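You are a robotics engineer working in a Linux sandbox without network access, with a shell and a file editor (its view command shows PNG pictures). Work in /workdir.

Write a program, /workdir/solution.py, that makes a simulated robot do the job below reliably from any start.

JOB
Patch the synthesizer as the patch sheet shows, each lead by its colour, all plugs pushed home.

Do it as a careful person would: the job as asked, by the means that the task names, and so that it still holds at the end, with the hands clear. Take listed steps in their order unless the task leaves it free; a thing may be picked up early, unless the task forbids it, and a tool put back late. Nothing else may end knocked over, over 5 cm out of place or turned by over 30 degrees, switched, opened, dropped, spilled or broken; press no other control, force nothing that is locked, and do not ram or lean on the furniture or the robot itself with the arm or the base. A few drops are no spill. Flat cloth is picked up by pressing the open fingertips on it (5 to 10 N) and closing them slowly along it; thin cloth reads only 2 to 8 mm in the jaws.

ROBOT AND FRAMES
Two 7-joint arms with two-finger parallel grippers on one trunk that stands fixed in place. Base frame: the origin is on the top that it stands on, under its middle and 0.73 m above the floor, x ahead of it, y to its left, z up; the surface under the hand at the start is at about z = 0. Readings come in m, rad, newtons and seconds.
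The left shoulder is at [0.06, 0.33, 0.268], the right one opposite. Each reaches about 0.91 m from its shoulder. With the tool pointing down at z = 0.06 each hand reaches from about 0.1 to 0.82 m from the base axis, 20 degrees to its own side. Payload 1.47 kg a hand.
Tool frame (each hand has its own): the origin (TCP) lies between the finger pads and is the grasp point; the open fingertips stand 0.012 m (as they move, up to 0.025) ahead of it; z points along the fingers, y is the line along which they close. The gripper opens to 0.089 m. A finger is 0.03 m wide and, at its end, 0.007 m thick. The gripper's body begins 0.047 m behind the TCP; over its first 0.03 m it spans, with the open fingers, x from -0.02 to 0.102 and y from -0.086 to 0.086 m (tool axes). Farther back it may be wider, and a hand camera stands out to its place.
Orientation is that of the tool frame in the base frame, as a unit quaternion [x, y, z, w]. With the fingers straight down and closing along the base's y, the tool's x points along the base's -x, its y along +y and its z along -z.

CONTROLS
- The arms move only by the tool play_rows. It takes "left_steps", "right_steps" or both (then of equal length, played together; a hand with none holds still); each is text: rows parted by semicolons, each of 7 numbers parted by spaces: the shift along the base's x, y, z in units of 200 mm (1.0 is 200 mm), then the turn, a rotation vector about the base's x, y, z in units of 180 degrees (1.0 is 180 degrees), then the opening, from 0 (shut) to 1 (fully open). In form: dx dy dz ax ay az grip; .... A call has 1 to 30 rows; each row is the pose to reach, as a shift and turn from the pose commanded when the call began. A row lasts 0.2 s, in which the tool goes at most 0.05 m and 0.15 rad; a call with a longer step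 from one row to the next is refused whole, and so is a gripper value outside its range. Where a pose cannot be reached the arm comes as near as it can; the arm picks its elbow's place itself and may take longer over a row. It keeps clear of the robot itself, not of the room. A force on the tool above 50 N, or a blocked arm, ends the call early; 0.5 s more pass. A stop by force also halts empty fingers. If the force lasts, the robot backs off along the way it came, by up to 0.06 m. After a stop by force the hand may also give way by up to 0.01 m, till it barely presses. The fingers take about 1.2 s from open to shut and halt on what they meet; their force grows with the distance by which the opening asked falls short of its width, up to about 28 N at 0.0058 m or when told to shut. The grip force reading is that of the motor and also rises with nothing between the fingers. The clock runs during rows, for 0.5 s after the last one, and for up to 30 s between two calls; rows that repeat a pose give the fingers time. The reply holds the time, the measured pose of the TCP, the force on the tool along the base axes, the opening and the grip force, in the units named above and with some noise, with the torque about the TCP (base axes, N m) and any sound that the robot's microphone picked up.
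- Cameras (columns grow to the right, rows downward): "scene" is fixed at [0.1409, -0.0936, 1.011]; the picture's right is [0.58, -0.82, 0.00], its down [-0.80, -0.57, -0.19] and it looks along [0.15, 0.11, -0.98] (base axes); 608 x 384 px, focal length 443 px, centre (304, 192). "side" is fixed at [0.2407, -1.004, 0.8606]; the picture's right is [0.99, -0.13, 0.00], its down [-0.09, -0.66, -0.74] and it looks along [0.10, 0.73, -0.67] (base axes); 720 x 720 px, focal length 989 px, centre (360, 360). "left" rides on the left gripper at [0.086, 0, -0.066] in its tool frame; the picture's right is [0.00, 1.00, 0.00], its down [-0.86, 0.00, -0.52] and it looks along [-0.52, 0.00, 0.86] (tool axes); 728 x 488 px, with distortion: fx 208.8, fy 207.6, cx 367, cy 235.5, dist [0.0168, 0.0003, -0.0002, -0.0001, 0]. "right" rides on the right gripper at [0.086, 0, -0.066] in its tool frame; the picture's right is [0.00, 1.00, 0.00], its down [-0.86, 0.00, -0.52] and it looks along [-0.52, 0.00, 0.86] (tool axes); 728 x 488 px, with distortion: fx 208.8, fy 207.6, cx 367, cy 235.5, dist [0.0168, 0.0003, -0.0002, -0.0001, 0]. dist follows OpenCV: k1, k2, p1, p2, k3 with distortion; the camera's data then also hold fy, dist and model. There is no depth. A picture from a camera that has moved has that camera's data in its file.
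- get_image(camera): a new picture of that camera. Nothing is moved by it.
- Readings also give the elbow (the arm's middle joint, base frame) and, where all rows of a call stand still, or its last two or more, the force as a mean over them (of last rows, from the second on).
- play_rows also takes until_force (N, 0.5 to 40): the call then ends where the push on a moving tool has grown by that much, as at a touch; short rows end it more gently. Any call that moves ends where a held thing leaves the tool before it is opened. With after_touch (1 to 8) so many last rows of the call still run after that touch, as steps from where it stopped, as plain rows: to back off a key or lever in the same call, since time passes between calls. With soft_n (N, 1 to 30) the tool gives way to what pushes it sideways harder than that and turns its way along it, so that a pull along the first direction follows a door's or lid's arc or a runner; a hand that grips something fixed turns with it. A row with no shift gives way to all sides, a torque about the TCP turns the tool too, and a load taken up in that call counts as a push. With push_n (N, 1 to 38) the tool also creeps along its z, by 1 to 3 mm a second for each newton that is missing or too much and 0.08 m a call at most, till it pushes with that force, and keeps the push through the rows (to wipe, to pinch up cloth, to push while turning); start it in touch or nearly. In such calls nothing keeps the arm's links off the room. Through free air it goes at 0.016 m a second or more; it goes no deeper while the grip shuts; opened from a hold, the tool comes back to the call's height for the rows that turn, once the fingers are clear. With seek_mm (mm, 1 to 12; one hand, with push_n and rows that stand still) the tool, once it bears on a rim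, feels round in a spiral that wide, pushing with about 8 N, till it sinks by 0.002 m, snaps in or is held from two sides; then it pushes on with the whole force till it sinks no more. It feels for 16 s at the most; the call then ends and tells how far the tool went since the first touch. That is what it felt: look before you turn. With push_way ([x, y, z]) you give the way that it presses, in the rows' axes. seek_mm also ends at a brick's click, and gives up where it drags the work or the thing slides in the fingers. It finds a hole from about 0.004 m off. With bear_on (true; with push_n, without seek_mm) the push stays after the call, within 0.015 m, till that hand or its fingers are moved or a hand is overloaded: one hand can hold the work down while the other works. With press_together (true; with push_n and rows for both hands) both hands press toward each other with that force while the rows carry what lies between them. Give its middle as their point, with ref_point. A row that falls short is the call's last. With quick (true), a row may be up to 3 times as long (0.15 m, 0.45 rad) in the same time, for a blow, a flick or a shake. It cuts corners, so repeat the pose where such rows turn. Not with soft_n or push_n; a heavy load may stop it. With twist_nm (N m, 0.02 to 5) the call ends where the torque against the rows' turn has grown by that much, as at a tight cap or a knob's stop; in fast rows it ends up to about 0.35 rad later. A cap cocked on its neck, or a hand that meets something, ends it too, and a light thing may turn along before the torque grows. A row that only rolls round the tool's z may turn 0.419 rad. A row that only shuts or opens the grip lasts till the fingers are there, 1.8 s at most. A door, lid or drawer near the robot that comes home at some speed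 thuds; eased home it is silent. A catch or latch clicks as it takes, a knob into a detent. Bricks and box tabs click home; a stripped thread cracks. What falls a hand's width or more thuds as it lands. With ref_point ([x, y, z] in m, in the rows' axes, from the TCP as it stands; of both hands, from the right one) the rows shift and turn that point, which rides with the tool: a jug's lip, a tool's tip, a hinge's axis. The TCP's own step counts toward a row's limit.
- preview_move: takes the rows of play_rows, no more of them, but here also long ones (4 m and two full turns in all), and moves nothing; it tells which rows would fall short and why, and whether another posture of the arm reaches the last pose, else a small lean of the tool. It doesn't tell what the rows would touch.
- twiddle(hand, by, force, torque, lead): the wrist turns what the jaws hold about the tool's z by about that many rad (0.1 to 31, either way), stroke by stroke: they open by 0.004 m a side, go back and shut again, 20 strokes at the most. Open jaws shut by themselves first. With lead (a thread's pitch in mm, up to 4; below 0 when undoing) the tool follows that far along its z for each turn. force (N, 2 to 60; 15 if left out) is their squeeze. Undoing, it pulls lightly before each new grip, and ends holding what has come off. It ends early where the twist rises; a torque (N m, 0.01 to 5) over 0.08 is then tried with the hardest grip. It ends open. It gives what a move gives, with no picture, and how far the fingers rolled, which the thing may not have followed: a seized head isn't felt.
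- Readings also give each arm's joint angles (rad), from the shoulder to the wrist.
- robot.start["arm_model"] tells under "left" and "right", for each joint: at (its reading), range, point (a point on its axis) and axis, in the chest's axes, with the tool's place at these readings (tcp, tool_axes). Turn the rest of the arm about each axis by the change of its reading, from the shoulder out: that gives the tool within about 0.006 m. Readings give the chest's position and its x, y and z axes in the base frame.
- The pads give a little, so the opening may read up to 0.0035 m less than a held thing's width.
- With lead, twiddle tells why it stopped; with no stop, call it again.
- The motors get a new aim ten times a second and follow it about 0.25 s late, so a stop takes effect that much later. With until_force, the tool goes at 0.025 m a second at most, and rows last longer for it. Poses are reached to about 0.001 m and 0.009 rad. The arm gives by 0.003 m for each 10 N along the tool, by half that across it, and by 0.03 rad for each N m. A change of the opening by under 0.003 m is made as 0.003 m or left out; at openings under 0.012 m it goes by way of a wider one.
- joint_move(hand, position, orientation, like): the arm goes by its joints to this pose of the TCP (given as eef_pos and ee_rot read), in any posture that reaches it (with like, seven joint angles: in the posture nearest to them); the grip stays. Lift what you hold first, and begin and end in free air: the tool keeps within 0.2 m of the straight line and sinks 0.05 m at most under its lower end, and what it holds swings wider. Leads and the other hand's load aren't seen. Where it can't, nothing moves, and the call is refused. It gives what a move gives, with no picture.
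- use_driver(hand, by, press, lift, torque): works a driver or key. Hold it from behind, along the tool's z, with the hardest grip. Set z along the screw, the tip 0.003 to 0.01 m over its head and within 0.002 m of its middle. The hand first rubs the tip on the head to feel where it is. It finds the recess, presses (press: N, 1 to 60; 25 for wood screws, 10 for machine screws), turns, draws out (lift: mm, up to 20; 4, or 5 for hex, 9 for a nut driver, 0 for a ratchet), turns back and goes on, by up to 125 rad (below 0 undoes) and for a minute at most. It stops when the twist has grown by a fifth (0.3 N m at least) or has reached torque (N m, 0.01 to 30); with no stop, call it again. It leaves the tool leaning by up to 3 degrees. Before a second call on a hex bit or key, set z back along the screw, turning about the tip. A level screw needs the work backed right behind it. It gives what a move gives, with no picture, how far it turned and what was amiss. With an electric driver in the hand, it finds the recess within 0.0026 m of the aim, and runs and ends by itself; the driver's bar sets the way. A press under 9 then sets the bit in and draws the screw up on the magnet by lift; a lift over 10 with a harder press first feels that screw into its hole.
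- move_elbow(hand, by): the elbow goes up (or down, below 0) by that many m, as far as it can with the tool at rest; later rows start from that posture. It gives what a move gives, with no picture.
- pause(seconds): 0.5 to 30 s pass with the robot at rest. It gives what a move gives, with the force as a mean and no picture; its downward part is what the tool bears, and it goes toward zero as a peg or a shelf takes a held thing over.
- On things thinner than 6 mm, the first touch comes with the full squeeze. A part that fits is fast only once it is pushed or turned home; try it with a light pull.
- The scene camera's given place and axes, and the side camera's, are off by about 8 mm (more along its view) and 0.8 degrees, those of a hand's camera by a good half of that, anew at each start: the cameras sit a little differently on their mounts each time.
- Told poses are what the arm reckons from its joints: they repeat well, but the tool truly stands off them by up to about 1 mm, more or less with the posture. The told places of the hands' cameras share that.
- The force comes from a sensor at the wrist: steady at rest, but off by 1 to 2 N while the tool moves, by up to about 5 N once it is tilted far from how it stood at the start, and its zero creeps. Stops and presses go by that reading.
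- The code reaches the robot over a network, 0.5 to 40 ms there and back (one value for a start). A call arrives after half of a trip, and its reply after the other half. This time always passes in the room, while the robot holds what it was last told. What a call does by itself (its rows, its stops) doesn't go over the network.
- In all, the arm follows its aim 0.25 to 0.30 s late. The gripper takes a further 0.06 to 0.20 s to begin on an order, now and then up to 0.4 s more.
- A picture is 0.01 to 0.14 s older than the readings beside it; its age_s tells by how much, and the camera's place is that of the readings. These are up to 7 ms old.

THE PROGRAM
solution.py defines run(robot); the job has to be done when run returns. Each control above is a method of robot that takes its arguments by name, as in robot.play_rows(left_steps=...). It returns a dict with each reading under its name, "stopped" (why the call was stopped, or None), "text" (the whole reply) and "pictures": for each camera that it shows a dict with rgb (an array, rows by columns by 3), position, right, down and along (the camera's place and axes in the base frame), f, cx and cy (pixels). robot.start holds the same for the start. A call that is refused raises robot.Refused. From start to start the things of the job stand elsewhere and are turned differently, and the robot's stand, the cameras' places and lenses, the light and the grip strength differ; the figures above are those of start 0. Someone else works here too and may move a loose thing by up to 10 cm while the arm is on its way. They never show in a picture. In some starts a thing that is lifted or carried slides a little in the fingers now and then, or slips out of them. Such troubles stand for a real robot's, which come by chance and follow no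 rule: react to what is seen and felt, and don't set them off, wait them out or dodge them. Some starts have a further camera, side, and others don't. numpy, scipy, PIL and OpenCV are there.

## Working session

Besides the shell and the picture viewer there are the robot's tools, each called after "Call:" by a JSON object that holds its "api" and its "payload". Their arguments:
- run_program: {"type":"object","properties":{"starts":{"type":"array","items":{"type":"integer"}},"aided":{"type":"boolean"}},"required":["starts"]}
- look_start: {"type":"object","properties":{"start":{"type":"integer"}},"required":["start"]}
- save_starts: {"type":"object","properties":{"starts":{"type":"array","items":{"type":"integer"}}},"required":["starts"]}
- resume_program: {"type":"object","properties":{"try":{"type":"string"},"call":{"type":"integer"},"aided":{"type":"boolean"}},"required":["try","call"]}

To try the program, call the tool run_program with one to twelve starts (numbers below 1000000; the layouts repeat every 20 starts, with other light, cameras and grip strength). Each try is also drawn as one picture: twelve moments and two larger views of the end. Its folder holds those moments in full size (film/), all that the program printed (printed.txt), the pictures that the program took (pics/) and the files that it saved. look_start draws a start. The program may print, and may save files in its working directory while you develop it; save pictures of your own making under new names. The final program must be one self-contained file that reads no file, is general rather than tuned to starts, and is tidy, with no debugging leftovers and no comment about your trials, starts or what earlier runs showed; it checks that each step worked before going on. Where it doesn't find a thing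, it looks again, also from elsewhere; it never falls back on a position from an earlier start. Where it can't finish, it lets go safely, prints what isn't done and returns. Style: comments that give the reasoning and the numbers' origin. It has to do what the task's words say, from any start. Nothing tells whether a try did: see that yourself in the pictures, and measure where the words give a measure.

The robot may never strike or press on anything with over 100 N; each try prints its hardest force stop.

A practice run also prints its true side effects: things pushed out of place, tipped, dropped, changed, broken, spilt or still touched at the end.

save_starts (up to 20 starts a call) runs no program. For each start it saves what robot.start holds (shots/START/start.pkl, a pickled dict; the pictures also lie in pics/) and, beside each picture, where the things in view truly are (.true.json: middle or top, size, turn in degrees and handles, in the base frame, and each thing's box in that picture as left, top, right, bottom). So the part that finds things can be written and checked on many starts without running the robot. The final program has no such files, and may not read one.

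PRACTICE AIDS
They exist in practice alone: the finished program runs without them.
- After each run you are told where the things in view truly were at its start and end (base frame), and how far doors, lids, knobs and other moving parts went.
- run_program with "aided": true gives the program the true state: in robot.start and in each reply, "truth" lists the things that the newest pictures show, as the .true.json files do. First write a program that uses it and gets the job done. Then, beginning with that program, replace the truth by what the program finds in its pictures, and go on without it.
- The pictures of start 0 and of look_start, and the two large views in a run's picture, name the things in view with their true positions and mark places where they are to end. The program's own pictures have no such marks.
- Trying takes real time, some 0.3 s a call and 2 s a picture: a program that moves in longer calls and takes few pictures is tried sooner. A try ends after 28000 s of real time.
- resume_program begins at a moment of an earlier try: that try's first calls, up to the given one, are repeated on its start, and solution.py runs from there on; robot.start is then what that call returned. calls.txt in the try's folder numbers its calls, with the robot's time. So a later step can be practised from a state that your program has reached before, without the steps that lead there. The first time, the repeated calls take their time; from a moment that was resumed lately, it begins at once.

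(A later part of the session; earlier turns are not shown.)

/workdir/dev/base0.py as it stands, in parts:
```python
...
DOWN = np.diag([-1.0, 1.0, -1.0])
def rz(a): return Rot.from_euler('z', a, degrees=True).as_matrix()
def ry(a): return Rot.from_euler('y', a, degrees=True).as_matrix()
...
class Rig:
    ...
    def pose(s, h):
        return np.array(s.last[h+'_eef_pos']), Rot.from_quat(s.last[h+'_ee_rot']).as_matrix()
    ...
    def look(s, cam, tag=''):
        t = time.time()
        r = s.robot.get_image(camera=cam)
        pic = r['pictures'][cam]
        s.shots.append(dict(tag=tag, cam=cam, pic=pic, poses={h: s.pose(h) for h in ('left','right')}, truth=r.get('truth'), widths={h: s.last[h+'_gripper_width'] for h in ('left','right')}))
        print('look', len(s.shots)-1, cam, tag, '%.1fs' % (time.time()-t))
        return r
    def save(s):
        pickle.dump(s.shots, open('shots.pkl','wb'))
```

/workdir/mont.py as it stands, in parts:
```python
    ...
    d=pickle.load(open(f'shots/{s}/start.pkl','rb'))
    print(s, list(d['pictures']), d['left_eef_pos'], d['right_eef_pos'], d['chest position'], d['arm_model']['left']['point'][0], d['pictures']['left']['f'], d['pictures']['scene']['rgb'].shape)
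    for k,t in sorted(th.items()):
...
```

View /workdir/mine/z.png

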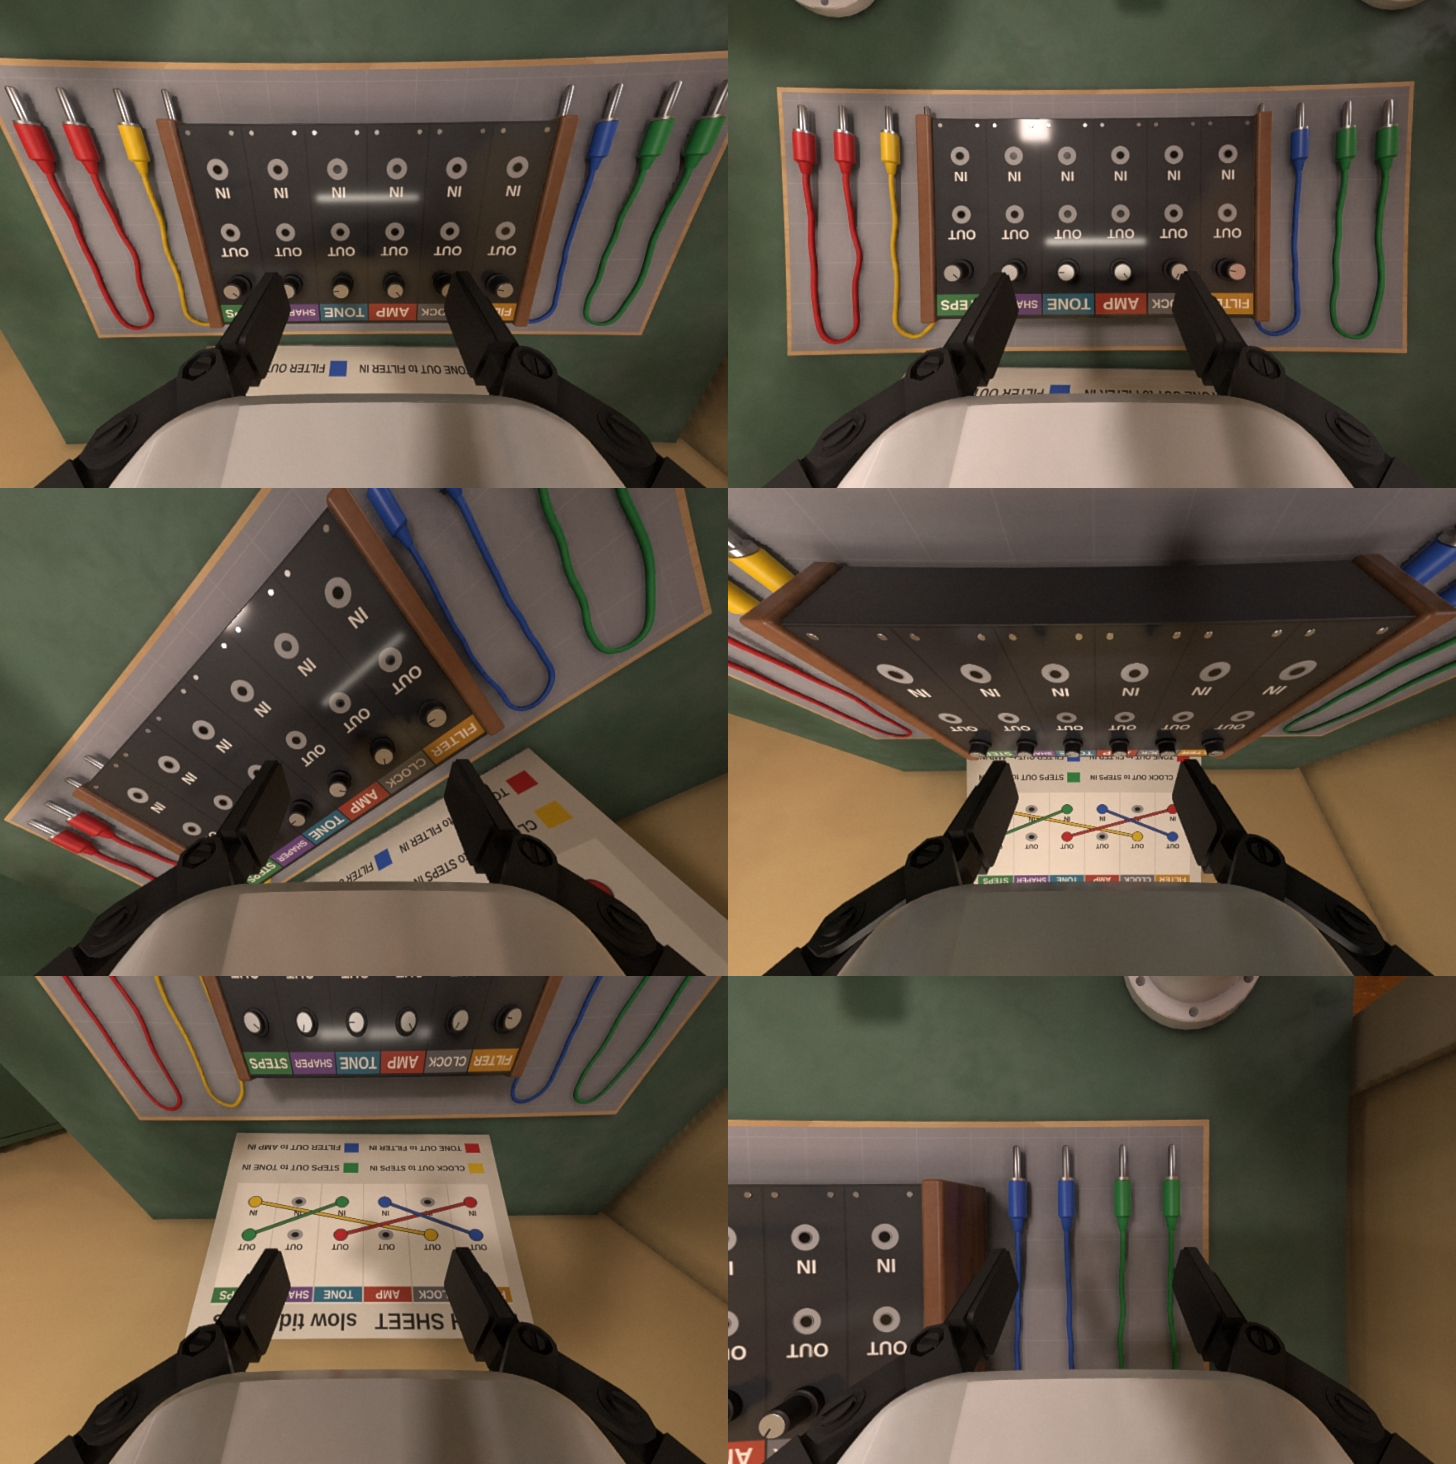

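View /workdir/mine/z2.png

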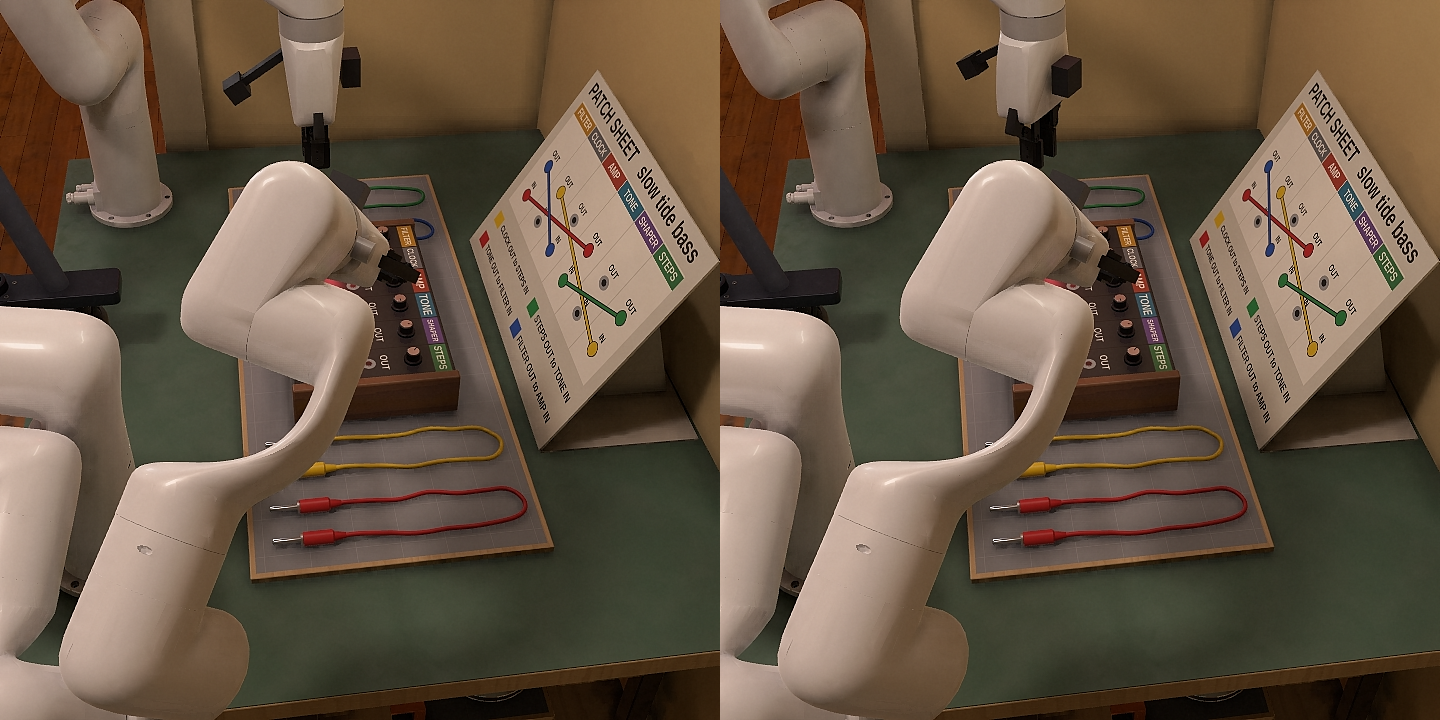

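```bash
cd /workdir; cat > dev/m1.py <<'E'
import pickle, numpy as np, cv2
S=pickle.load(open('runs/002_start0/shots.pkl','rb'))
def proj(pic,P):
    P=np.atleast_2d(P)-pic['position']
    x=P@pic['right']/(P@pic['along']); y=P@pic['down']/(P@pic['along'])
    if 'dist' in pic:
        k1,k2,p1,p2,k3=pic['dist']; r2=x*x+y*y; c=1+k1*r2+k2*r2*r2+k3*r2**3
        x,y=x*c+2*p1*x*y+p2*(r2+2*x*x), y*c+p1*(r2+2*y*y)+2*p2*x*y
    return np.c_[pic['cx']+pic['f']*x,pic['cy']+pic.get('fy',pic['f'])*y]
def ortho(pic,o,u,v,ur,vr,res):
    a=np.arange(ur[0],ur[1],res); b=np.arange(vr[0],vr[1],res)
    A,B=np.meshgrid(a,b); P=np.asarray(o)+A[...,None]*np.asarray(u)+B[...,None]*np.asarray(v)
    q=proj(pic,P.reshape(-1,3)).reshape(*A.shape,2).astype(np.float32)
    return cv2.remap(pic['rgb'],q[...,0],q[...,1],cv2.INTER_CUBIC)
def grid(im,ur,vr,res,step):
    im=im.copy()
    for a in np.arange(np.ceil(ur[0]/step)*step,ur[1],step):
        x=int(round((a-ur[0])/res)); cv2.line(im,(x,0),(x,im.shape[0]),(0,120,255),1); cv2.putText(im,'%d'%round(a*1000),(x+2,12),0,0.4,(0,255,255))
    for a in np.arange(np.ceil(vr[0]/step)*step,vr[1],step):
        x=int(round((a-vr[0])/res)); cv2.line(im,(0,x),(im.shape[1],x),(0,120,255),1); cv2.putText(im,'%d'%round(a*1000),(2,x-2),0,0.4,(0,255,255))
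    return im
if __name__=='__main__':
    s=S[8]; p,R=s['poses']['left']
    ur=(-0.13,0.1); vr=(-0.2,0.04)
    a=ortho(s['pic'],p,R[:,0],R[:,2],ur,vr,0.0004); a=cv2.convertScaleAbs(a,alpha=1.6)
    ur2=(-0.08,0.13)
    a=grid(cv2.convertScaleAbs(ortho(s['pic'],p,R[:,0],R[:,2],ur2,vr,0.0004),alpha=1.6),ur2,vr,0.0004,0.02)
    s=S[6]
    ur=(0.1,0.35); vr=(0.2,0.44)
    b=grid(ortho(s['pic'],[0,0,0.0165],[0,1,0],[1,0,0],ur,vr,0.0004),ur,vr,0.0004,0.02)
    n=min(len(a),len(b))
    cv2.imwrite('mine/z.png',np.hstack([a[:n],b[:n]])[...,::-1])
    # wall: table's left edge and the casing, from the side picture
    pic=S[8]['pic']
    def ray(pic,u,v,z):
        d=pic['along']+(u-pic['cx'])/pic['f']*pic['right']+(v-pic['cy'])/pic['f']*pic['down']
        return pic['position']+d*(z-pic['position'][2])/d[2]
    for uv in [(70,160),(160,153),(208,150),(540,129),(710,655),(220,710)]: print(uv,ray(pic,*uv,0).round(3))
E
python3 dev/m1.py
```

```text
(70, 160) [-0.044  0.498  0.   ]
(160, 153) [0.105 0.5   0.   ]
(208, 150) [0.185 0.499 0.   ]
(540, 129) [0.762 0.493 0.   ]
(710, 655) [ 0.649 -0.532  0.   ]
(220, 710) [ 0.174 -0.526  0.   ]
```

View /workdir/mine/z.png

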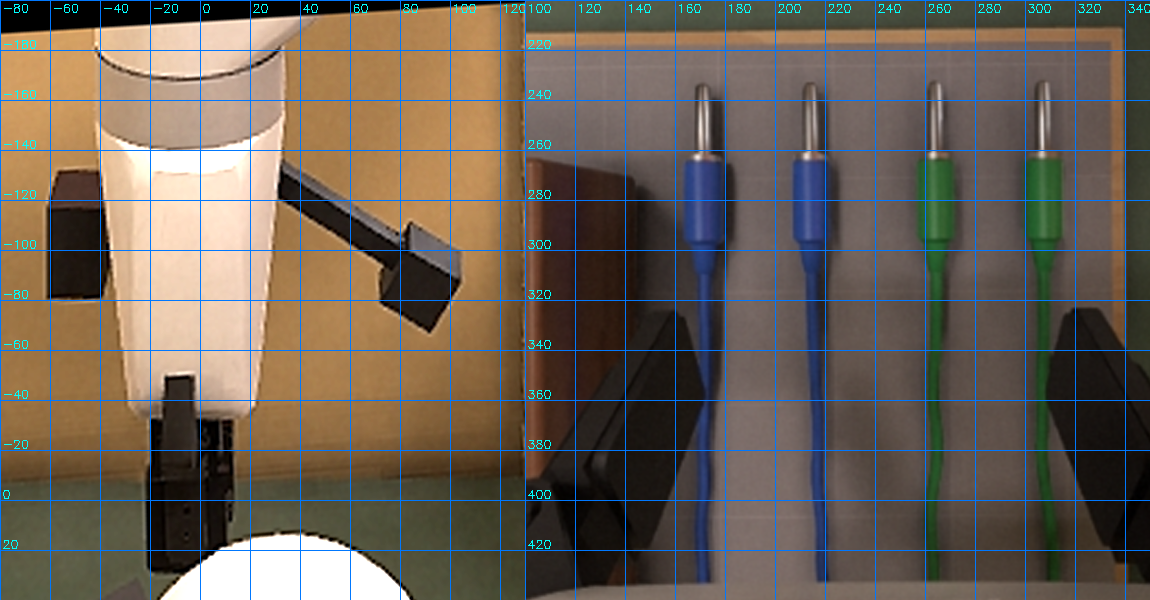

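```bash
cd /workdir; cat > dev/kin.py <<'E'
class Arm:
    def __init__(s, start, h):
        m = start['arm_model'][h]
        C = np.array(start['chest axes']).T; c = np.array(start['chest position'])
        s.q0 = np.array(m['at']); s.range = np.array(m['range'])
        s.point = np.array(m['point'])@C.T + c; s.axis = np.array(m['axis'])@C.T
        s.axis /= np.linalg.norm(s.axis, axis=1)[:, None]
        s.tcp = C@np.array(m['tcp']) + c
        s.R = Rot.from_matrix(C@np.array(m['tool_axes']).T).as_matrix()
        s.K = np.array([[[0,-a[2],a[1]],[a[2],0,-a[0]],[-a[1],a[0],0]] for a in s.axis])
        s.K2 = s.K@s.K
        s.side = 1 if h == 'left' else -1
    def fk(s, q):
        d = np.asarray(q)-s.q0
        Rs = np.eye(3) + np.sin(d)[:,None,None]*s.K + (1-np.cos(d))[:,None,None]*s.K2
        R = np.eye(3); t = np.zeros(3); P = np.empty((7,3)); A = np.empty((7,3))
        for i in range(7):
            P[i] = R@s.point[i]+t; A[i] = R@s.axis[i]
            t = t + R@(s.point[i]-Rs[i]@s.point[i]); R = R@Rs[i]
        return R@s.tcp+t, R@s.R, P, A
    def swivel(s, P):
        u = P[4]-P[1]; u = u/np.linalg.norm(u)
        up = np.array([0,0,1.])-u[2]*u; up /= np.linalg.norm(up)
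        out = np.cross(up, u)*s.side
        e = P[3]-P[1]
        return np.arctan2(e@out, e@up)
    def ik(s, p, R, q, sw=None):
        q = np.array(q, float)
        for it in range(60):
            p1, R1, P, A = s.fk(q)
            e = np.r_[p-p1, 0.3*cv2.Rodrigues(R@R1.T)[0].ravel()]
            J = np.vstack([np.cross(A, p1-P).T, 0.3*A.T])
            if sw is not None:
                s0 = s.swivel(P); g = np.zeros(7)
                for i in range(4):
                    P2 = P.copy(); P2[i+1:] += 1e-5*np.cross(A[i], P[i+1:]-P[i]); g[i] = (s.swivel(P2)-s0)/1e-5
                e = np.r_[e, 0.2*(sw-s0)]; J = np.vstack([J, 0.2*g])
            if np.abs(e).max() < 2e-5: return q
            dq = J.T@np.linalg.solve(J@J.T+1e-5*np.eye(len(e)), e)
            q += dq/max(1, np.abs(dq).max()/0.3)
        return None
E
cat > dev/k1.py <<'E'
exec(open('dev/base0.py').read()); exec(open('dev/kin.py').read())
np.set_printoptions(precision=2,suppress=True,linewidth=200)
st=pickle.load(open('shots/0/start.pkl','rb'))
a=Arm(st,'left')
print(a.fk(a.q0)[0], np.degrees(a.swivel(a.fk(a.q0)[2])))
b=Arm(st,'right'); print(np.degrees(b.swivel(b.fk(b.q0)[2])))
def show(tag,p,R,sws):
    for sw in sws:
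        q=a.ik(np.array(p),R,a.q0,np.radians(sw))
        if q is None: print(tag,sw,'none'); continue
        P=a.fk(q)[2]; print(tag,sw,q,'elbow',P[3],'wrist',P[4],'d',np.linalg.norm(P[4]-P[1]).round(2))
for y in (0.15,0.25,0.31,0.41):
    show('pick y%.2f'%y,[0.29,y,0.036],ry(45)@DOWN,(0,15,30))
for x,y in ((0.26,0.1),(0.31,0.2),(0.31,0.0),(0.37,-0.15)):
    for phi in (-30,0,30):
        show('ins %.2f %.2f phi%d'%(x,y,phi),[x-0.02,y,0.10],rz(phi)@ry(-45)@DOWN,(0,25))
for s in range(20):
    st=pickle.load(open(f'shots/{s}/start.pkl','rb')); print(s,st['left_elbow'],np.array(st['left_joint angles']),st['right_elbow'])
E
python3 dev/k1.py
```

```text
[0.38 0.1  0.34] 4.227657845079115
36.81213935129802
pick y0.15 0 [ 0.44  0.36 -0.    2.27  0.32  1.26 -2.92] elbow [0.2  0.27 0.52] wrist [0.41 0.17 0.26] d 0.39
pick y0.15 15 [ 2.94 -0.45 -2.5   2.28  0.08  1.21 -2.71] elbow [0.23 0.33 0.51] wrist [0.42 0.18 0.26] d 0.39
pick y0.15 30 [ 2.59 -0.64 -2.15  2.28 -0.16  1.22 -2.49] elbow [0.25 0.4  0.49] wrist [0.42 0.2  0.25] d 0.39
pick y0.25 0 [ 0.2   0.29 -0.    2.38  0.15  1.25 -3.04] elbow [0.19 0.3  0.53] wrist [0.41 0.26 0.26] d 0.36
pick y0.25 15 [ 2.59 -0.39 -2.4   2.38 -0.08  1.24 -2.82] elbow [0.2  0.38 0.52] wrist [0.41 0.27 0.26] d 0.36
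pick y0.25 30 [ 2.25 -0.61 -2.07  2.37 -0.31  1.29 -2.61] elbow [0.21 0.45 0.49] wrist [0.42 0.29 0.26] d 0.36
pick y0.31 0 [ 0.05  0.27 -0.    2.41  0.04  1.25 -3.12] elbow [0.19 0.32 0.54] wrist [0.41 0.31 0.26] d 0.35
pick y0.31 15 [ 2.41 -0.38 -2.37  2.4  -0.19  1.27 -2.9 ] elbow [0.19 0.4  0.53] wrist [0.41 0.33 0.26] d 0.35
pick y0.31 30 [ 2.08 -0.6  -2.05  2.39 -0.41  1.34 -2.69] elbow [0.19 0.47 0.5 ] wrist [0.42 0.34 0.26] d 0.36
pick y0.41 0 [-0.2   0.29 -0.    2.38 -0.15  1.25 -3.24] elbow [0.19 0.36 0.53] wrist [0.41 0.4  0.26] d 0.36
pick y0.41 15 [ 2.19 -0.39 -2.4   2.37 -0.37  1.31 -3.03] elbow [0.18 0.43 0.52] wrist [0.41 0.42 0.26] d 0.36
pick y0.41 30 [ 1.86 -0.61 -2.07  2.35 -0.57  1.43 -2.84] elbow [0.16 0.5  0.49] wrist [0.41 0.43 0.26] d 0.37
ins 0.26 0.10 phi-30 0 [ 0.89 -0.61  0.    3.12 -1.98  0.28 -0.88] elbow [-0.02  0.43  0.54] wrist [0.15 0.22 0.31] d 0.15
ins 0.26 0.10 phi-30 25 [ 1.43 -0.77 -0.63  3.18 -1.94  0.64 -1.15] elbow [0.07 0.51 0.51] wrist [0.14 0.24 0.3 ] d 0.13
ins 0.26 0.10 phi0 0 [ 1.33 -0.42  0.    2.99 -1.23  0.82 -0.81] elbow [0.04 0.4  0.56] wrist [0.1  0.16 0.31] d 0.19
ins 0.26 0.10 phi0 25 [ 2.16 -0.59 -0.82  2.96 -1.44  1.21 -0.71] elbow [0.17 0.42 0.53] wrist [0.11 0.15 0.32] d 0.19
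ins 0.26 0.10 phi30 0 [ 1.4  -0.14  0.    2.71 -0.85  1.09 -0.61] elbow [0.06 0.32 0.57] wrist [0.11 0.07 0.32] d 0.27
ins 0.26 0.10 phi30 25 [ 2.7  -0.45 -1.27  2.67 -1.1   1.42 -0.41] elbow [0.18 0.33 0.54] wrist [0.12 0.06 0.32] d 0.28
ins 0.31 0.20 phi-30 0 none
ins 0.31 0.20 phi-30 25 [-1.36  0.28 -1.85  3.63 -3.89 -0.31 -3.05] elbow [0.02 0.4  0.55] wrist [0.1  0.32 0.22] d 0.06
ins 0.31 0.20 phi0 0 [ 0.67 -0.88  0.    3.29 -1.43  0.46 -1.22] elbow [-0.09  0.45  0.49] wrist [0.13 0.27 0.29] d 0.1
ins 0.31 0.20 phi0 25 [ 1.1  -0.97 -0.52  3.28 -1.65  0.84 -1.2 ] elbow [-0.02  0.53  0.47] wrist [0.14 0.27 0.29] d 0.1
ins 0.31 0.20 phi30 0 [ 1.05 -0.45  0.    3.   -1.06  0.95 -0.76] elbow [0.02 0.4  0.55] wrist [0.15 0.18 0.31] d 0.18
ins 0.31 0.20 phi30 25 [ 1.84 -0.61 -0.79  2.97 -1.29  1.32 -0.61] elbow [0.13 0.45 0.53] wrist [0.16 0.17 0.32] d 0.19
ins 0.31 0.00 phi-30 0 [ 1.   -0.13  0.    2.72 -2.03  0.37 -0.73] elbow [0.07 0.32 0.57] wrist [0.2  0.11 0.31] d 0.26
ins 0.31 0.00 phi-30 25 [ 2.25 -0.46 -1.24  2.78 -2.    0.75 -0.98] elbow [0.17 0.39 0.54] wrist [0.2  0.13 0.3 ] d 0.25
ins 0.31 0.00 phi0 0 [ 1.25 -0.03 -0.    2.61 -1.31  0.77 -0.8 ] elbow [0.07 0.29 0.56] wrist [0.15 0.05 0.31] d 0.29
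ins 0.31 0.00 phi0 25 [ 2.79 -0.43 -1.49  2.6  -1.52  1.16 -0.74] elbow [0.19 0.32 0.54] wrist [0.16 0.05 0.31] d 0.3
ins 0.31 0.00 phi30 0 [ 1.32  0.17 -0.    2.34 -0.87  1.09 -0.69] elbow [0.09 0.23 0.55] wrist [ 0.15 -0.02  0.32] d 0.37
ins 0.31 0.00 phi30 25 [ 3.33 -0.46 -1.93  2.3  -1.16  1.42 -0.51] elbow [0.2  0.25 0.52] wrist [ 0.16 -0.03  0.32] d 0.38
ins 0.37 -0.15 phi-30 0 [ 1.06  0.3  -0.    2.2  -1.74  0.38 -0.98] elbow [0.13 0.21 0.53] wrist [ 0.26 -0.02  0.3 ] d 0.41
ins 0.37 -0.15 phi-30 25 [ 3.28 -0.52 -2.12  2.23 -1.87  0.74 -1.11] elbow [0.22 0.26 0.51] wrist [ 0.25 -0.02  0.3 ] d 0.4
ins 0.37 -0.15 phi0 0 [ 1.24  0.4  -0.    2.05 -1.18  0.81 -0.99] elbow [0.11 0.18 0.52] wrist [ 0.21 -0.09  0.3 ] d 0.44
ins 0.37 -0.15 phi0 25 [ 3.62 -0.58 -2.26  2.03 -1.49  1.15 -0.91] elbow [0.21 0.21 0.5 ] wrist [ 0.21 -0.09  0.31] d 0.45
ins 0.37 -0.15 phi30 0 [ 1.3   0.61 -0.    1.69 -0.81  1.23 -0.88] elbow [0.12 0.13 0.48] wrist [ 0.2  -0.17  0.31] d 0.52
ins 0.37 -0.15 phi30 25 [ 3.93 -0.73 -2.46  1.65 -1.16  1.49 -0.73] elbow [0.2  0.15 0.46] wrist [ 0.21 -0.17  0.31] d 0.53
0 [0.0461, 0.361, 0.5641] [ 0.85 -0.28 -0.19  2.01 -0.05  1.41 -2.46] [0.065, -0.4821, 0.524]
1 [0.0188, 0.4181, 0.5499] [ 0.87 -0.48 -0.49  2.31 -0.23  1.27 -2.64] [0.0489, -0.367, 0.563]
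2 [0.008, 0.337, 0.5611] [ 0.34 -0.35  0.22  2.23  0.08  1.26 -2.62] [0.0247, -0.531, 0.4851]
3 [0.016, 0.4061, 0.552] [ 0.89 -0.47 -0.27  2.09 -0.12  1.5  -2.49] [0.0421, -0.3651, 0.5632]
4 [0.0331, 0.422, 0.5499] [ 1.07 -0.48 -0.41  2.11 -0.19  1.48 -2.42] [0.0511, -0.3641, 0.564]
5 [-0.0059, 0.412, 0.547] [ 0.78 -0.53 -0.22  2.1  -0.11  1.57 -2.55] [0.092, -0.402, 0.5549]
6 [0.043, 0.3611, 0.5637] [ 0.69 -0.28 -0.26  2.13 -0.07  1.29 -2.68] [0.043, -0.4129, 0.5531]
7 [-0.0032, 0.3811, 0.554] [ 0.63 -0.45 -0.08  2.14 -0.04  1.46 -2.58] [0.0279, -0.441, 0.5418]
8 [0.011, 0.3821, 0.557] [ 0.72 -0.41 -0.13  2.12 -0.05  1.44 -2.54] [0.0179, -0.463, 0.531]
9 [0.033, 0.3871, 0.5589] [ 0.81 -0.37 -0.39  2.16 -0.14  1.33 -2.66] [0.078, -0.3221, 0.565]
10 [-0.0038, 0.359, 0.5568] [ 0.47 -0.41  0.06  2.12  0.02  1.44 -2.62] [0.0299, -0.4099, 0.5529]
11 [0.029, 0.4091, 0.553] [ 0.9  -0.43 -0.49  2.26 -0.21  1.27 -2.64] [0.0461, -0.3568, 0.5639]
12 [0.0231, 0.415, 0.5511] [ 0.89 -0.46 -0.48  2.22 -0.21  1.35 -2.64] [0.0438, -0.3571, 0.564]
13 [-0.0071, 0.383, 0.5532] [ 0.62 -0.47 -0.08  2.21 -0.04  1.4  -2.58] [0.033, -0.408, 0.554]
14 [0.024, 0.4089, 0.553] [ 0.95 -0.46 -0.32  2.06 -0.14  1.52 -2.47] [0.045, -0.3751, 0.5621]
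15 [0.016, 0.4241, 0.547] [ 0.88 -0.5  -0.51  2.32 -0.25  1.28 -2.64] [0.0501, -0.3441, 0.565]
16 [0.0269, 0.376, 0.5599] [ 0.8  -0.36 -0.18  2.16 -0.06  1.33 -2.49] [0.0642, -0.478, 0.526]
17 [-0.011, 0.3881, 0.5511] [ 0.63 -0.49 -0.1   2.22 -0.04  1.41 -2.59] [0.026, -0.4268, 0.547]
18 [0.0562, 0.3489, 0.5648] [ 0.7  -0.22 -0.24  2.06 -0.05  1.3  -2.66] [0.0199, -0.4479, 0.5381]
19 [0.0311, 0.371, 0.5611] [ 0.78 -0.34 -0.15  2.06 -0.05  1.42 -2.5 ] [0.0372, -0.4319, 0.547]
```

```bash
cd /workdir; cat > dev/m2.py <<'E'
import sys; sys.path.insert(0,'dev')
from m1 import *
ims=[]
for s in [0,1,2,5,6,7,9,10,12,15,16,19]:
    st=pickle.load(open(f'shots/{s}/start.pkl','rb'))
    ur=(-0.7,0.7); vr=(-0.9,0.1)
    a=ortho(st['pictures']['scene'],[0,0,0],[0,-1,0],[-1,0,0],ur,vr,0.003)
    b=ortho(st['pictures']['left'],[0,0,0],[0,-1,0],[-1,0,0],ur,vr,0.003)
    a[:,:110]=b[:,:110]
    a=cv2.convertScaleAbs(a,alpha=1.5)
    for y in (-0.6,-0.5,-0.4): 
        x=int((y+0.7)/0.003); cv2.line(a,(x,0),(x,400),(0,150,255),1)
    cv2.putText(a,str(s),(200,30),0,1,(255,255,0),2)
    ims.append(a[:,:300])
cv2.imwrite('mine/z.png',np.vstack([np.hstack(ims[i:i+4]) for i in (0,4,8)])[...,::-1])
E
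python3 dev/m2.py
```

```text
(no output)
```

View /workdir/mine/z.png

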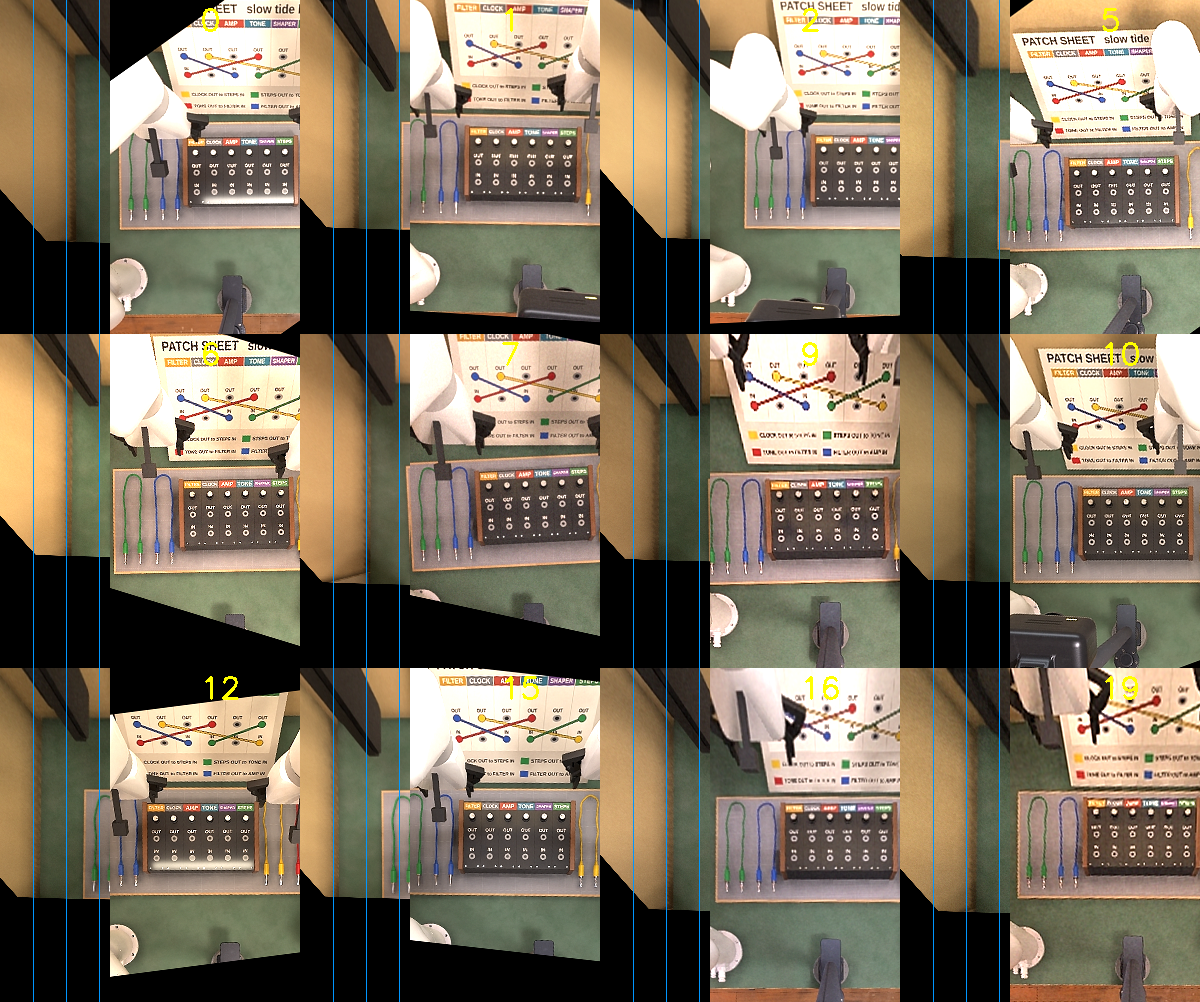

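```bash
cd /workdir; cat > dev/m3.py <<'E'
import sys; sys.path.insert(0,'dev')
from m1 import *
from scipy.optimize import least_squares
from scipy.spatial.transform import Rotation as Rot
np.set_printoptions(precision=4,suppress=True,linewidth=200)
res=0.0004
def ringk(res,ri=0.0033,ro=0.0075):
    n=int(0.0105/res); y,x=np.mgrid[-n:n+1,-n:n+1]*res; r=np.hypot(x,y)
    k=np.clip((r-ri)/0.001+.5,0,1)*np.clip((ro-r)/0.001+.5,0,1); m=r<0.0100
    return k.astype(np.float32),m.astype(np.float32)
obs=[]
z0=0.06
J0=np.array([[0.37+dx,-0.023+0.125-0.05*i,z0] for dx in (-0.058,-0.005) for i in range(6)])
k,m=ringk(res)
for vi in [0,1,2,3,4,6]:
    pic=S[vi]['pic']
    for j,P in enumerate(J0):
        q=proj(pic,P)[0]
        if not(10<q[0]<718 and 10<q[1]<478): continue
        im=ortho(pic,P,[1,0,0],[0,1,0],(-0.024,0.024),(-0.024,0.024),res).astype(np.float32).mean(2)
        c=cv2.matchTemplate(im,k,cv2.TM_CCOEFF_NORMED,mask=m); c[~np.isfinite(c)]=0
        _,v,_,(x,y)=cv2.minMaxLoc(c)
        if v<0.75 or min(x,y)<1 or max(x,y)>=len(c)-1: print('miss',vi,j,round(v,2)); continue
        dx=0.5*(c[y,x-1]-c[y,x+1])/(c[y,x-1]-2*c[y,x]+c[y,x+1]); dy=0.5*(c[y-1,x]-c[y+1,x])/(c[y-1,x]-2*c[y,x]+c[y+1,x])
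        n=len(k)//2
        Q=P+[-0.024+(x+dx+n)*res,-0.024+(y+dy+n)*res,0]
        obs.append((vi,j,proj(pic,Q)[0],v))
def cal(pic,c):
    R=np.array([pic['right'],pic['down'],pic['along']]).T
    R2=R@Rot.from_rotvec(c[3:6]).as_matrix(); p=dict(pic); p['position']=pic['position']+R@c[:3]
    p['right'],p['down'],p['along']=R2.T; p['f']=pic['f']*(1+c[6]); p['fy']=pic['fy']*(1+c[6]); return p
def f(x):
    J=x[7:].reshape(12,3)
    return np.concatenate([proj(cal(S[vi]['pic'],x[:7]),J[j])[0]-uv for vi,j,uv,v in obs]+[x[6:7]*W])
for W in (1e4,1):
    r=least_squares(f,np.r_[np.zeros(7),J0.ravel()],x_scale=0.001)
    print(len(obs),'rms',np.sqrt(np.mean(r.fun**2)),r.x[:7]); print(r.x[7:].reshape(12,3))
    for vi in [0,1,2,3,4,6]: 
        e=np.array([r.fun[2*i:2*i+2] for i,o in enumerate(obs) if o[0]==vi]); print(vi,len(e),e.mean(0),e.std(0), np.mean([o[3] for o in obs if o[0]==vi]))
    if W>1: best=r.x
pickle.dump(best[:7],open('mine/cal0.pkl','wb'))
pic=cal(S[1]['pic'],best[:7]); z=best[7:].reshape(12,3)[:,2].mean()
ur=(-0.2,0.16); vr=(0.26,0.48)
a=grid(ortho(pic,[0,0,z],[0,1,0],[1,0,0],ur,vr,0.0003),ur,vr,0.0003,0.02)
cv2.imwrite('mine/z.png',a[...,::-1])
E
python3 dev/m3.py
```

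```text
miss 0 0 0.65
miss 0 1 0.68
miss 0 2 0.71
miss 0 3 0.74
miss 0 4 0.69
miss 0 5 0.68
miss 0 6 0.65
miss 0 7 0.68
miss 0 8 0.69
miss 0 9 0.68
miss 0 10 0.69
miss 0 11 0.68
miss 1 0 0.61
miss 1 1 0.65
miss 1 2 0.68
miss 1 5 0.67
miss 1 6 0.63
miss 1 7 0.66
miss 1 8 0.72
miss 1 9 0.74
miss 1 10 0.7
miss 1 11 0.66
miss 2 0 0.64
miss 2 1 0.71
miss 2 2 0.69
miss 2 3 0.67
miss 2 4 0.67
miss 2 5 0.68
miss 2 6 0.48
miss 2 7 0.51
miss 2 8 0.7
miss 2 9 0.46
miss 2 10 0.68
miss 2 11 0.69
miss 3 0 0.63
miss 3 1 0.66
miss 3 2 0.66
miss 3 3 0.66
miss 3 4 0.65
miss 3 5 0.67
miss 3 6 0.64
miss 3 7 0.67
miss 3 8 0.68
miss 3 9 0.68
miss 3 10 0.71
miss 3 11 0.69
miss 4 0 0.6
miss 4 1 0.66
miss 4 2 0.63
miss 4 3 0.64
miss 4 4 0.62
miss 4 5 0.57
miss 4 6 0.65
miss 4 7 0.62
miss 4 8 0.62
miss 4 9 0.62
miss 4 10 0.61
miss 4 11 0.62
miss 6 0 0.63
miss 6 1 0.63
miss 6 6 0.62
miss 6 7 0.64
2 rms 8.975317528229974e-07 [ 0.0009  0.0034  0.0015 -0.0008  0.0003 -0.0001 -0.    ]
[[ 0.312   0.102   0.06  ]
 [ 0.312   0.052   0.06  ]
 [ 0.312   0.002   0.06  ]
 [ 0.31   -0.0484  0.0607]
 [ 0.3105 -0.0985  0.0607]
 [ 0.312  -0.148   0.06  ]
 [ 0.365   0.102   0.06  ]
 [ 0.365   0.052   0.06  ]
 [ 0.365   0.002   0.06  ]
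 [ 0.365  -0.048   0.06  ]
 [ 0.365  -0.098   0.06  ]
 [ 0.365  -0.148   0.06  ]]
0 0 nan nan nan
1 2 [0. 0.] [0. 0.] 0.7666794061660767
2 0 nan nan nan
3 0 nan nan nan
4 0 nan nan nan
6 0 nan nan nan
2 rms 2.9108197607314437e-10 [ 0.0009  0.0034  0.0015 -0.0008  0.0003 -0.0001  0.    ]
[[ 0.312   0.102   0.06  ]
 [ 0.312   0.052   0.06  ]
 [ 0.312   0.002   0.06  ]
 [ 0.31   -0.0484  0.0607]
 [ 0.3105 -0.0985  0.0607]
 [ 0.312  -0.148   0.06  ]
 [ 0.365   0.102   0.06  ]
 [ 0.365   0.052   0.06  ]
 [ 0.365   0.002   0.06  ]
 [ 0.365  -0.048   0.06  ]
 [ 0.365  -0.098   0.06  ]
 [ 0.365  -0.148   0.06  ]]
0 0 nan nan nan
1 2 [0. 0.] [0. 0.] 0.7666794061660767
2 0 nan nan nan
3 0 nan nan nan
4 0 nan nan nan
6 0 nan nan nan/workdir/dev/m3.py:39: RuntimeWarning: Mean of empty slice.
  e=np.array([r.fun[2*i:2*i+2] for i,o in enumerate(obs) if o[0]==vi]); print(vi,len(e),e.mean(0),e.std(0), np.mean([o[3] for o in obs if o[0]==vi]))
numpy/_core/_methods.py:144: RuntimeWarning: invalid value encountered in scalar divide
  ret = ret.dtype.type(ret / rcount)
numpy/_core/_methods.py:222: RuntimeWarning: Degrees of freedom <= 0 for slice
  ret = _var(a, axis=axis, dtype=dtype, out=out, ddof=ddof,
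numpy/_core/_methods.py:180: RuntimeWarning: invalid value encountered in divide
  arrmean = um.true_divide(arrmean, div, out=arrmean,
numpy/_core/_methods.py:214: RuntimeWarning: invalid value encountered in scalar divide
  ret = ret.dtype.type(ret / rcount)
numpy/_core/fromnumeric.py:3860: RuntimeWarning: Mean of empty slice.
  return _methods._mean(a, axis=axis, dtype=dtype,
```

View /workdir/mine/z.png

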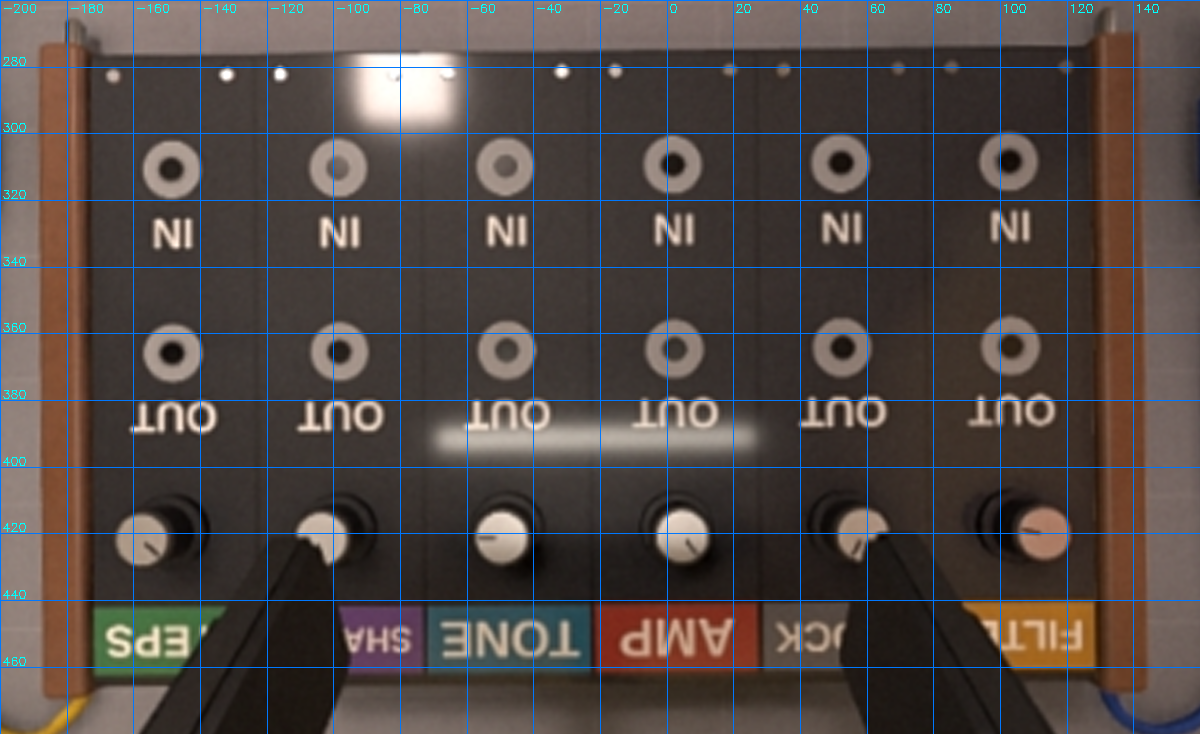

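```bash
cd /workdir; sed -i 's/ri=0.0033,ro=0.0075/ri=0.0040,ro=0.0086/; s/0.0105\/res/0.012\/res/; s/m=r<0.0100/m=r<0.0115/' dev/m3.py; python3 dev/m3.py 2>&1 | head -60
```

```text
miss 2 9 0.49
63 rms 0.1451869335945649 [ 0.0011  0.0024 -0.0045 -0.0014 -0.0035  0.0073  0.    ]
[[ 0.3088  0.102   0.0665]
 [ 0.3088  0.0519  0.0665]
 [ 0.3088  0.0018  0.0665]
 [ 0.3088 -0.0483  0.0665]
 [ 0.3088 -0.0983  0.0665]
 [ 0.3088 -0.1483  0.0665]
 [ 0.3638  0.102   0.0667]
 [ 0.3638  0.0518  0.0666]
 [ 0.3639  0.0018  0.0665]
 [ 0.3638 -0.0484  0.0667]
 [ 0.3639 -0.0984  0.0665]
 [ 0.3638 -0.1484  0.0666]]
0 12 [ 0.1671 -0.1176] [0.0449 0.0315] 0.9715994348128637
1 12 [0.1402 0.0739] [0.116 0.069] 0.9617182165384293
2 11 [-0.1065  0.0939] [0.1015 0.1056] 0.9315989721905101
3 12 [-0.2395 -0.0681] [0.0588 0.0827] 0.962222104271253
4 12 [0.0945 0.0553] [0.0742 0.0591] 0.9516495962937673
6 4 [-0.0319 -0.0248] [0.0101 0.0946] 0.9694591611623764
63 rms 0.13807714767042983 [ 0.0011  0.0023 -0.005  -0.0019 -0.0033  0.0072  0.0042]
[[ 0.3088  0.1019  0.0665]
 [ 0.3089  0.0518  0.0665]
 [ 0.3089  0.0017  0.0664]
 [ 0.3089 -0.0483  0.0664]
 [ 0.3089 -0.0984  0.0664]
 [ 0.3089 -0.1484  0.0664]
 [ 0.3639  0.1019  0.0666]
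 [ 0.3638  0.0517  0.0666]
 [ 0.3639  0.0017  0.0665]
 [ 0.3638 -0.0484  0.0667]
 [ 0.3639 -0.0984  0.0664]
 [ 0.3639 -0.1484  0.0664]]
0 12 [ 0.1643 -0.1234] [0.0462 0.026 ] 0.9715994348128637
1 12 [0.1353 0.0505] [0.0738 0.054 ] 0.9617182165384293
2 11 [-0.1351  0.1341] [0.0819 0.1062] 0.9315989721905101
3 12 [-0.2198 -0.0394] [0.0484 0.055 ] 0.962222104271253
4 12 [0.0946 0.0138] [0.0823 0.0484] 0.9516495962937673
6 4 [-0.0056 -0.0328] [0.0195 0.1076] 0.9694591611623764
```

```bash
cd /workdir; cat > dev/base1.py <<'E'
np.set_printoptions(precision=3,suppress=True,linewidth=200)
class Rig2(Rig):
    def __init__(s, robot):
        super().__init__(robot)
        s.arm = {h: Arm(robot.start, h) for h in ('left','right')}
    def q(s,h): return np.array(s.last[h+'_joint angles'])
    def info(s,h):
        a=s.arm[h]; P=a.fk(s.q(h))[2]
        extra=[l for l in s.last['text'].split('\n') if not l.startswith(('left_','right_','chest','clock')) and 'joints allow' not in l]
        print('     q',s.q(h),'elbow',s.last[h+'_elbow'],'sw %.0f'%np.degrees(a.swivel(P)),'gf',s.last[h+'_gripper_force'],'T',s.last[h+'_torque'],extra)
    def move(s,h,*a,**k):
        r=super().move(h,*a,**k); s.info(h); return r
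    def jmove(s,h,p,R,sw,seed=None):
        a=s.arm[h]
        q=a.ik(np.array(p),R,s.q(h) if seed is None else seed,np.radians(sw))
        t=time.time()
        s.last=s.robot.joint_move(hand=h,position=[float(v) for v in p],orientation=[float(v) for v in Rot.from_matrix(R).as_quat()],like=[float(v) for v in q])
        p1,R1=s.pose(h)
        print('jmove',h,'t=%.1f (%.1f)'%(s.last['clock'],time.time()-t),p1,'err',((p1-p)*1000).round(1),'want',q,s.last['stopped']); s.info(h)
    def truth(s,name):
        r=s.robot.preview_move(left_steps='0 0 0 0 0 0 1')
        return [t for t in r['truth'] if name in t['name']]
CORNER=np.array([-0.015,0,0.025])
E
cat > dev/e2.py <<'E'
def run(robot):
    g = Rig2(robot); h='left'
    g.move('right', [0.33,-0.33,0.33])
    seed=np.array([-0.6,0.4,0.7,2.3,0,1.25,-2.8])
    beta=50
    def cycle(c, jack, first=False):
        Rp=ry(beta)@DOWN
        corner=np.array([c[0]+0.0175,c[1],0.010])
        p=corner-Rp@CORNER
        g.jmove(h,p+[0,0,0.12],Rp,12,seed)
        g.move(h,grip=0.34,hold=5)
        g.move(h,p+[0,0,0.02],Rp,step=0.02); g.look(h,'pre')
        g.move(h,p-[0,0,0.004],Rp,step=0.002,until_force=3)
        p1,_=g.pose(h); print('corner at touch',p1+g.pose(h)[1]@CORNER)
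        g.move(h,[p[0],p[1],p1[2]+0.0012],Rp,hold=1)
        g.look('side')
        g.move(h,grip=0.0,hold=3)
        g.look(h,'held'); print(g.truth('plug'))
        p1,R1=g.pose(h)
        tip=R1.T@(np.array([c[0]-0.039,c[1],0.0165])-p1); print('tip in tool',tip)
        g.move(h,p1+[0,0,0.06],Rp,step=0.02); g.look(h,'lifted')
        g.move(h,p1+[0,0,0.17],Rp,step=0.02); g.look('side')
        Ri=rz(10)@ry(beta-90)@DOWN
        pj=np.array(jack)-Ri@tip
        mid=(p1+pj)/2; mid[2]=0.2
        g.move(h,mid,rz(10)@DOWN,step=0.02,turn=0.08); g.look('side')
        g.move(h,pj+[0,0,0.06],Ri,step=0.02,turn=0.08); g.look('side'); g.look(h,'above')
        g.move(h,pj+[0,0,0.004],Ri,step=0.02,hold=2); g.look(h,'near'); print(g.truth('plug'))
        for i in range(1,19):
            g.move(h,pj+[0,0,0.004-0.002*i],Ri,hold=2)
            if g.last[h+'_wrist_force'][2]>30: break
        g.look(h,'in'); g.look('side'); print(g.truth('plug'))
        g.move(h,grip=0.3,hold=4)
        p1,R1=g.pose(h)
        g.move(h,p1-0.04*R1[:,2],step=0.01); g.look(h,'out')
        g.move(h,g.pose(h)[0]+[0,0,0.1]); g.look('side')
    cycle([0.273,0.214],[0.3638,0.102,0.0665])
    cycle([0.273,0.309],[0.3638,-0.1483,0.0665])
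    g.save()
E
cat dev/base0.py dev/kin.py dev/base1.py dev/e2.py > solution.py
```

```text
(no output)
```

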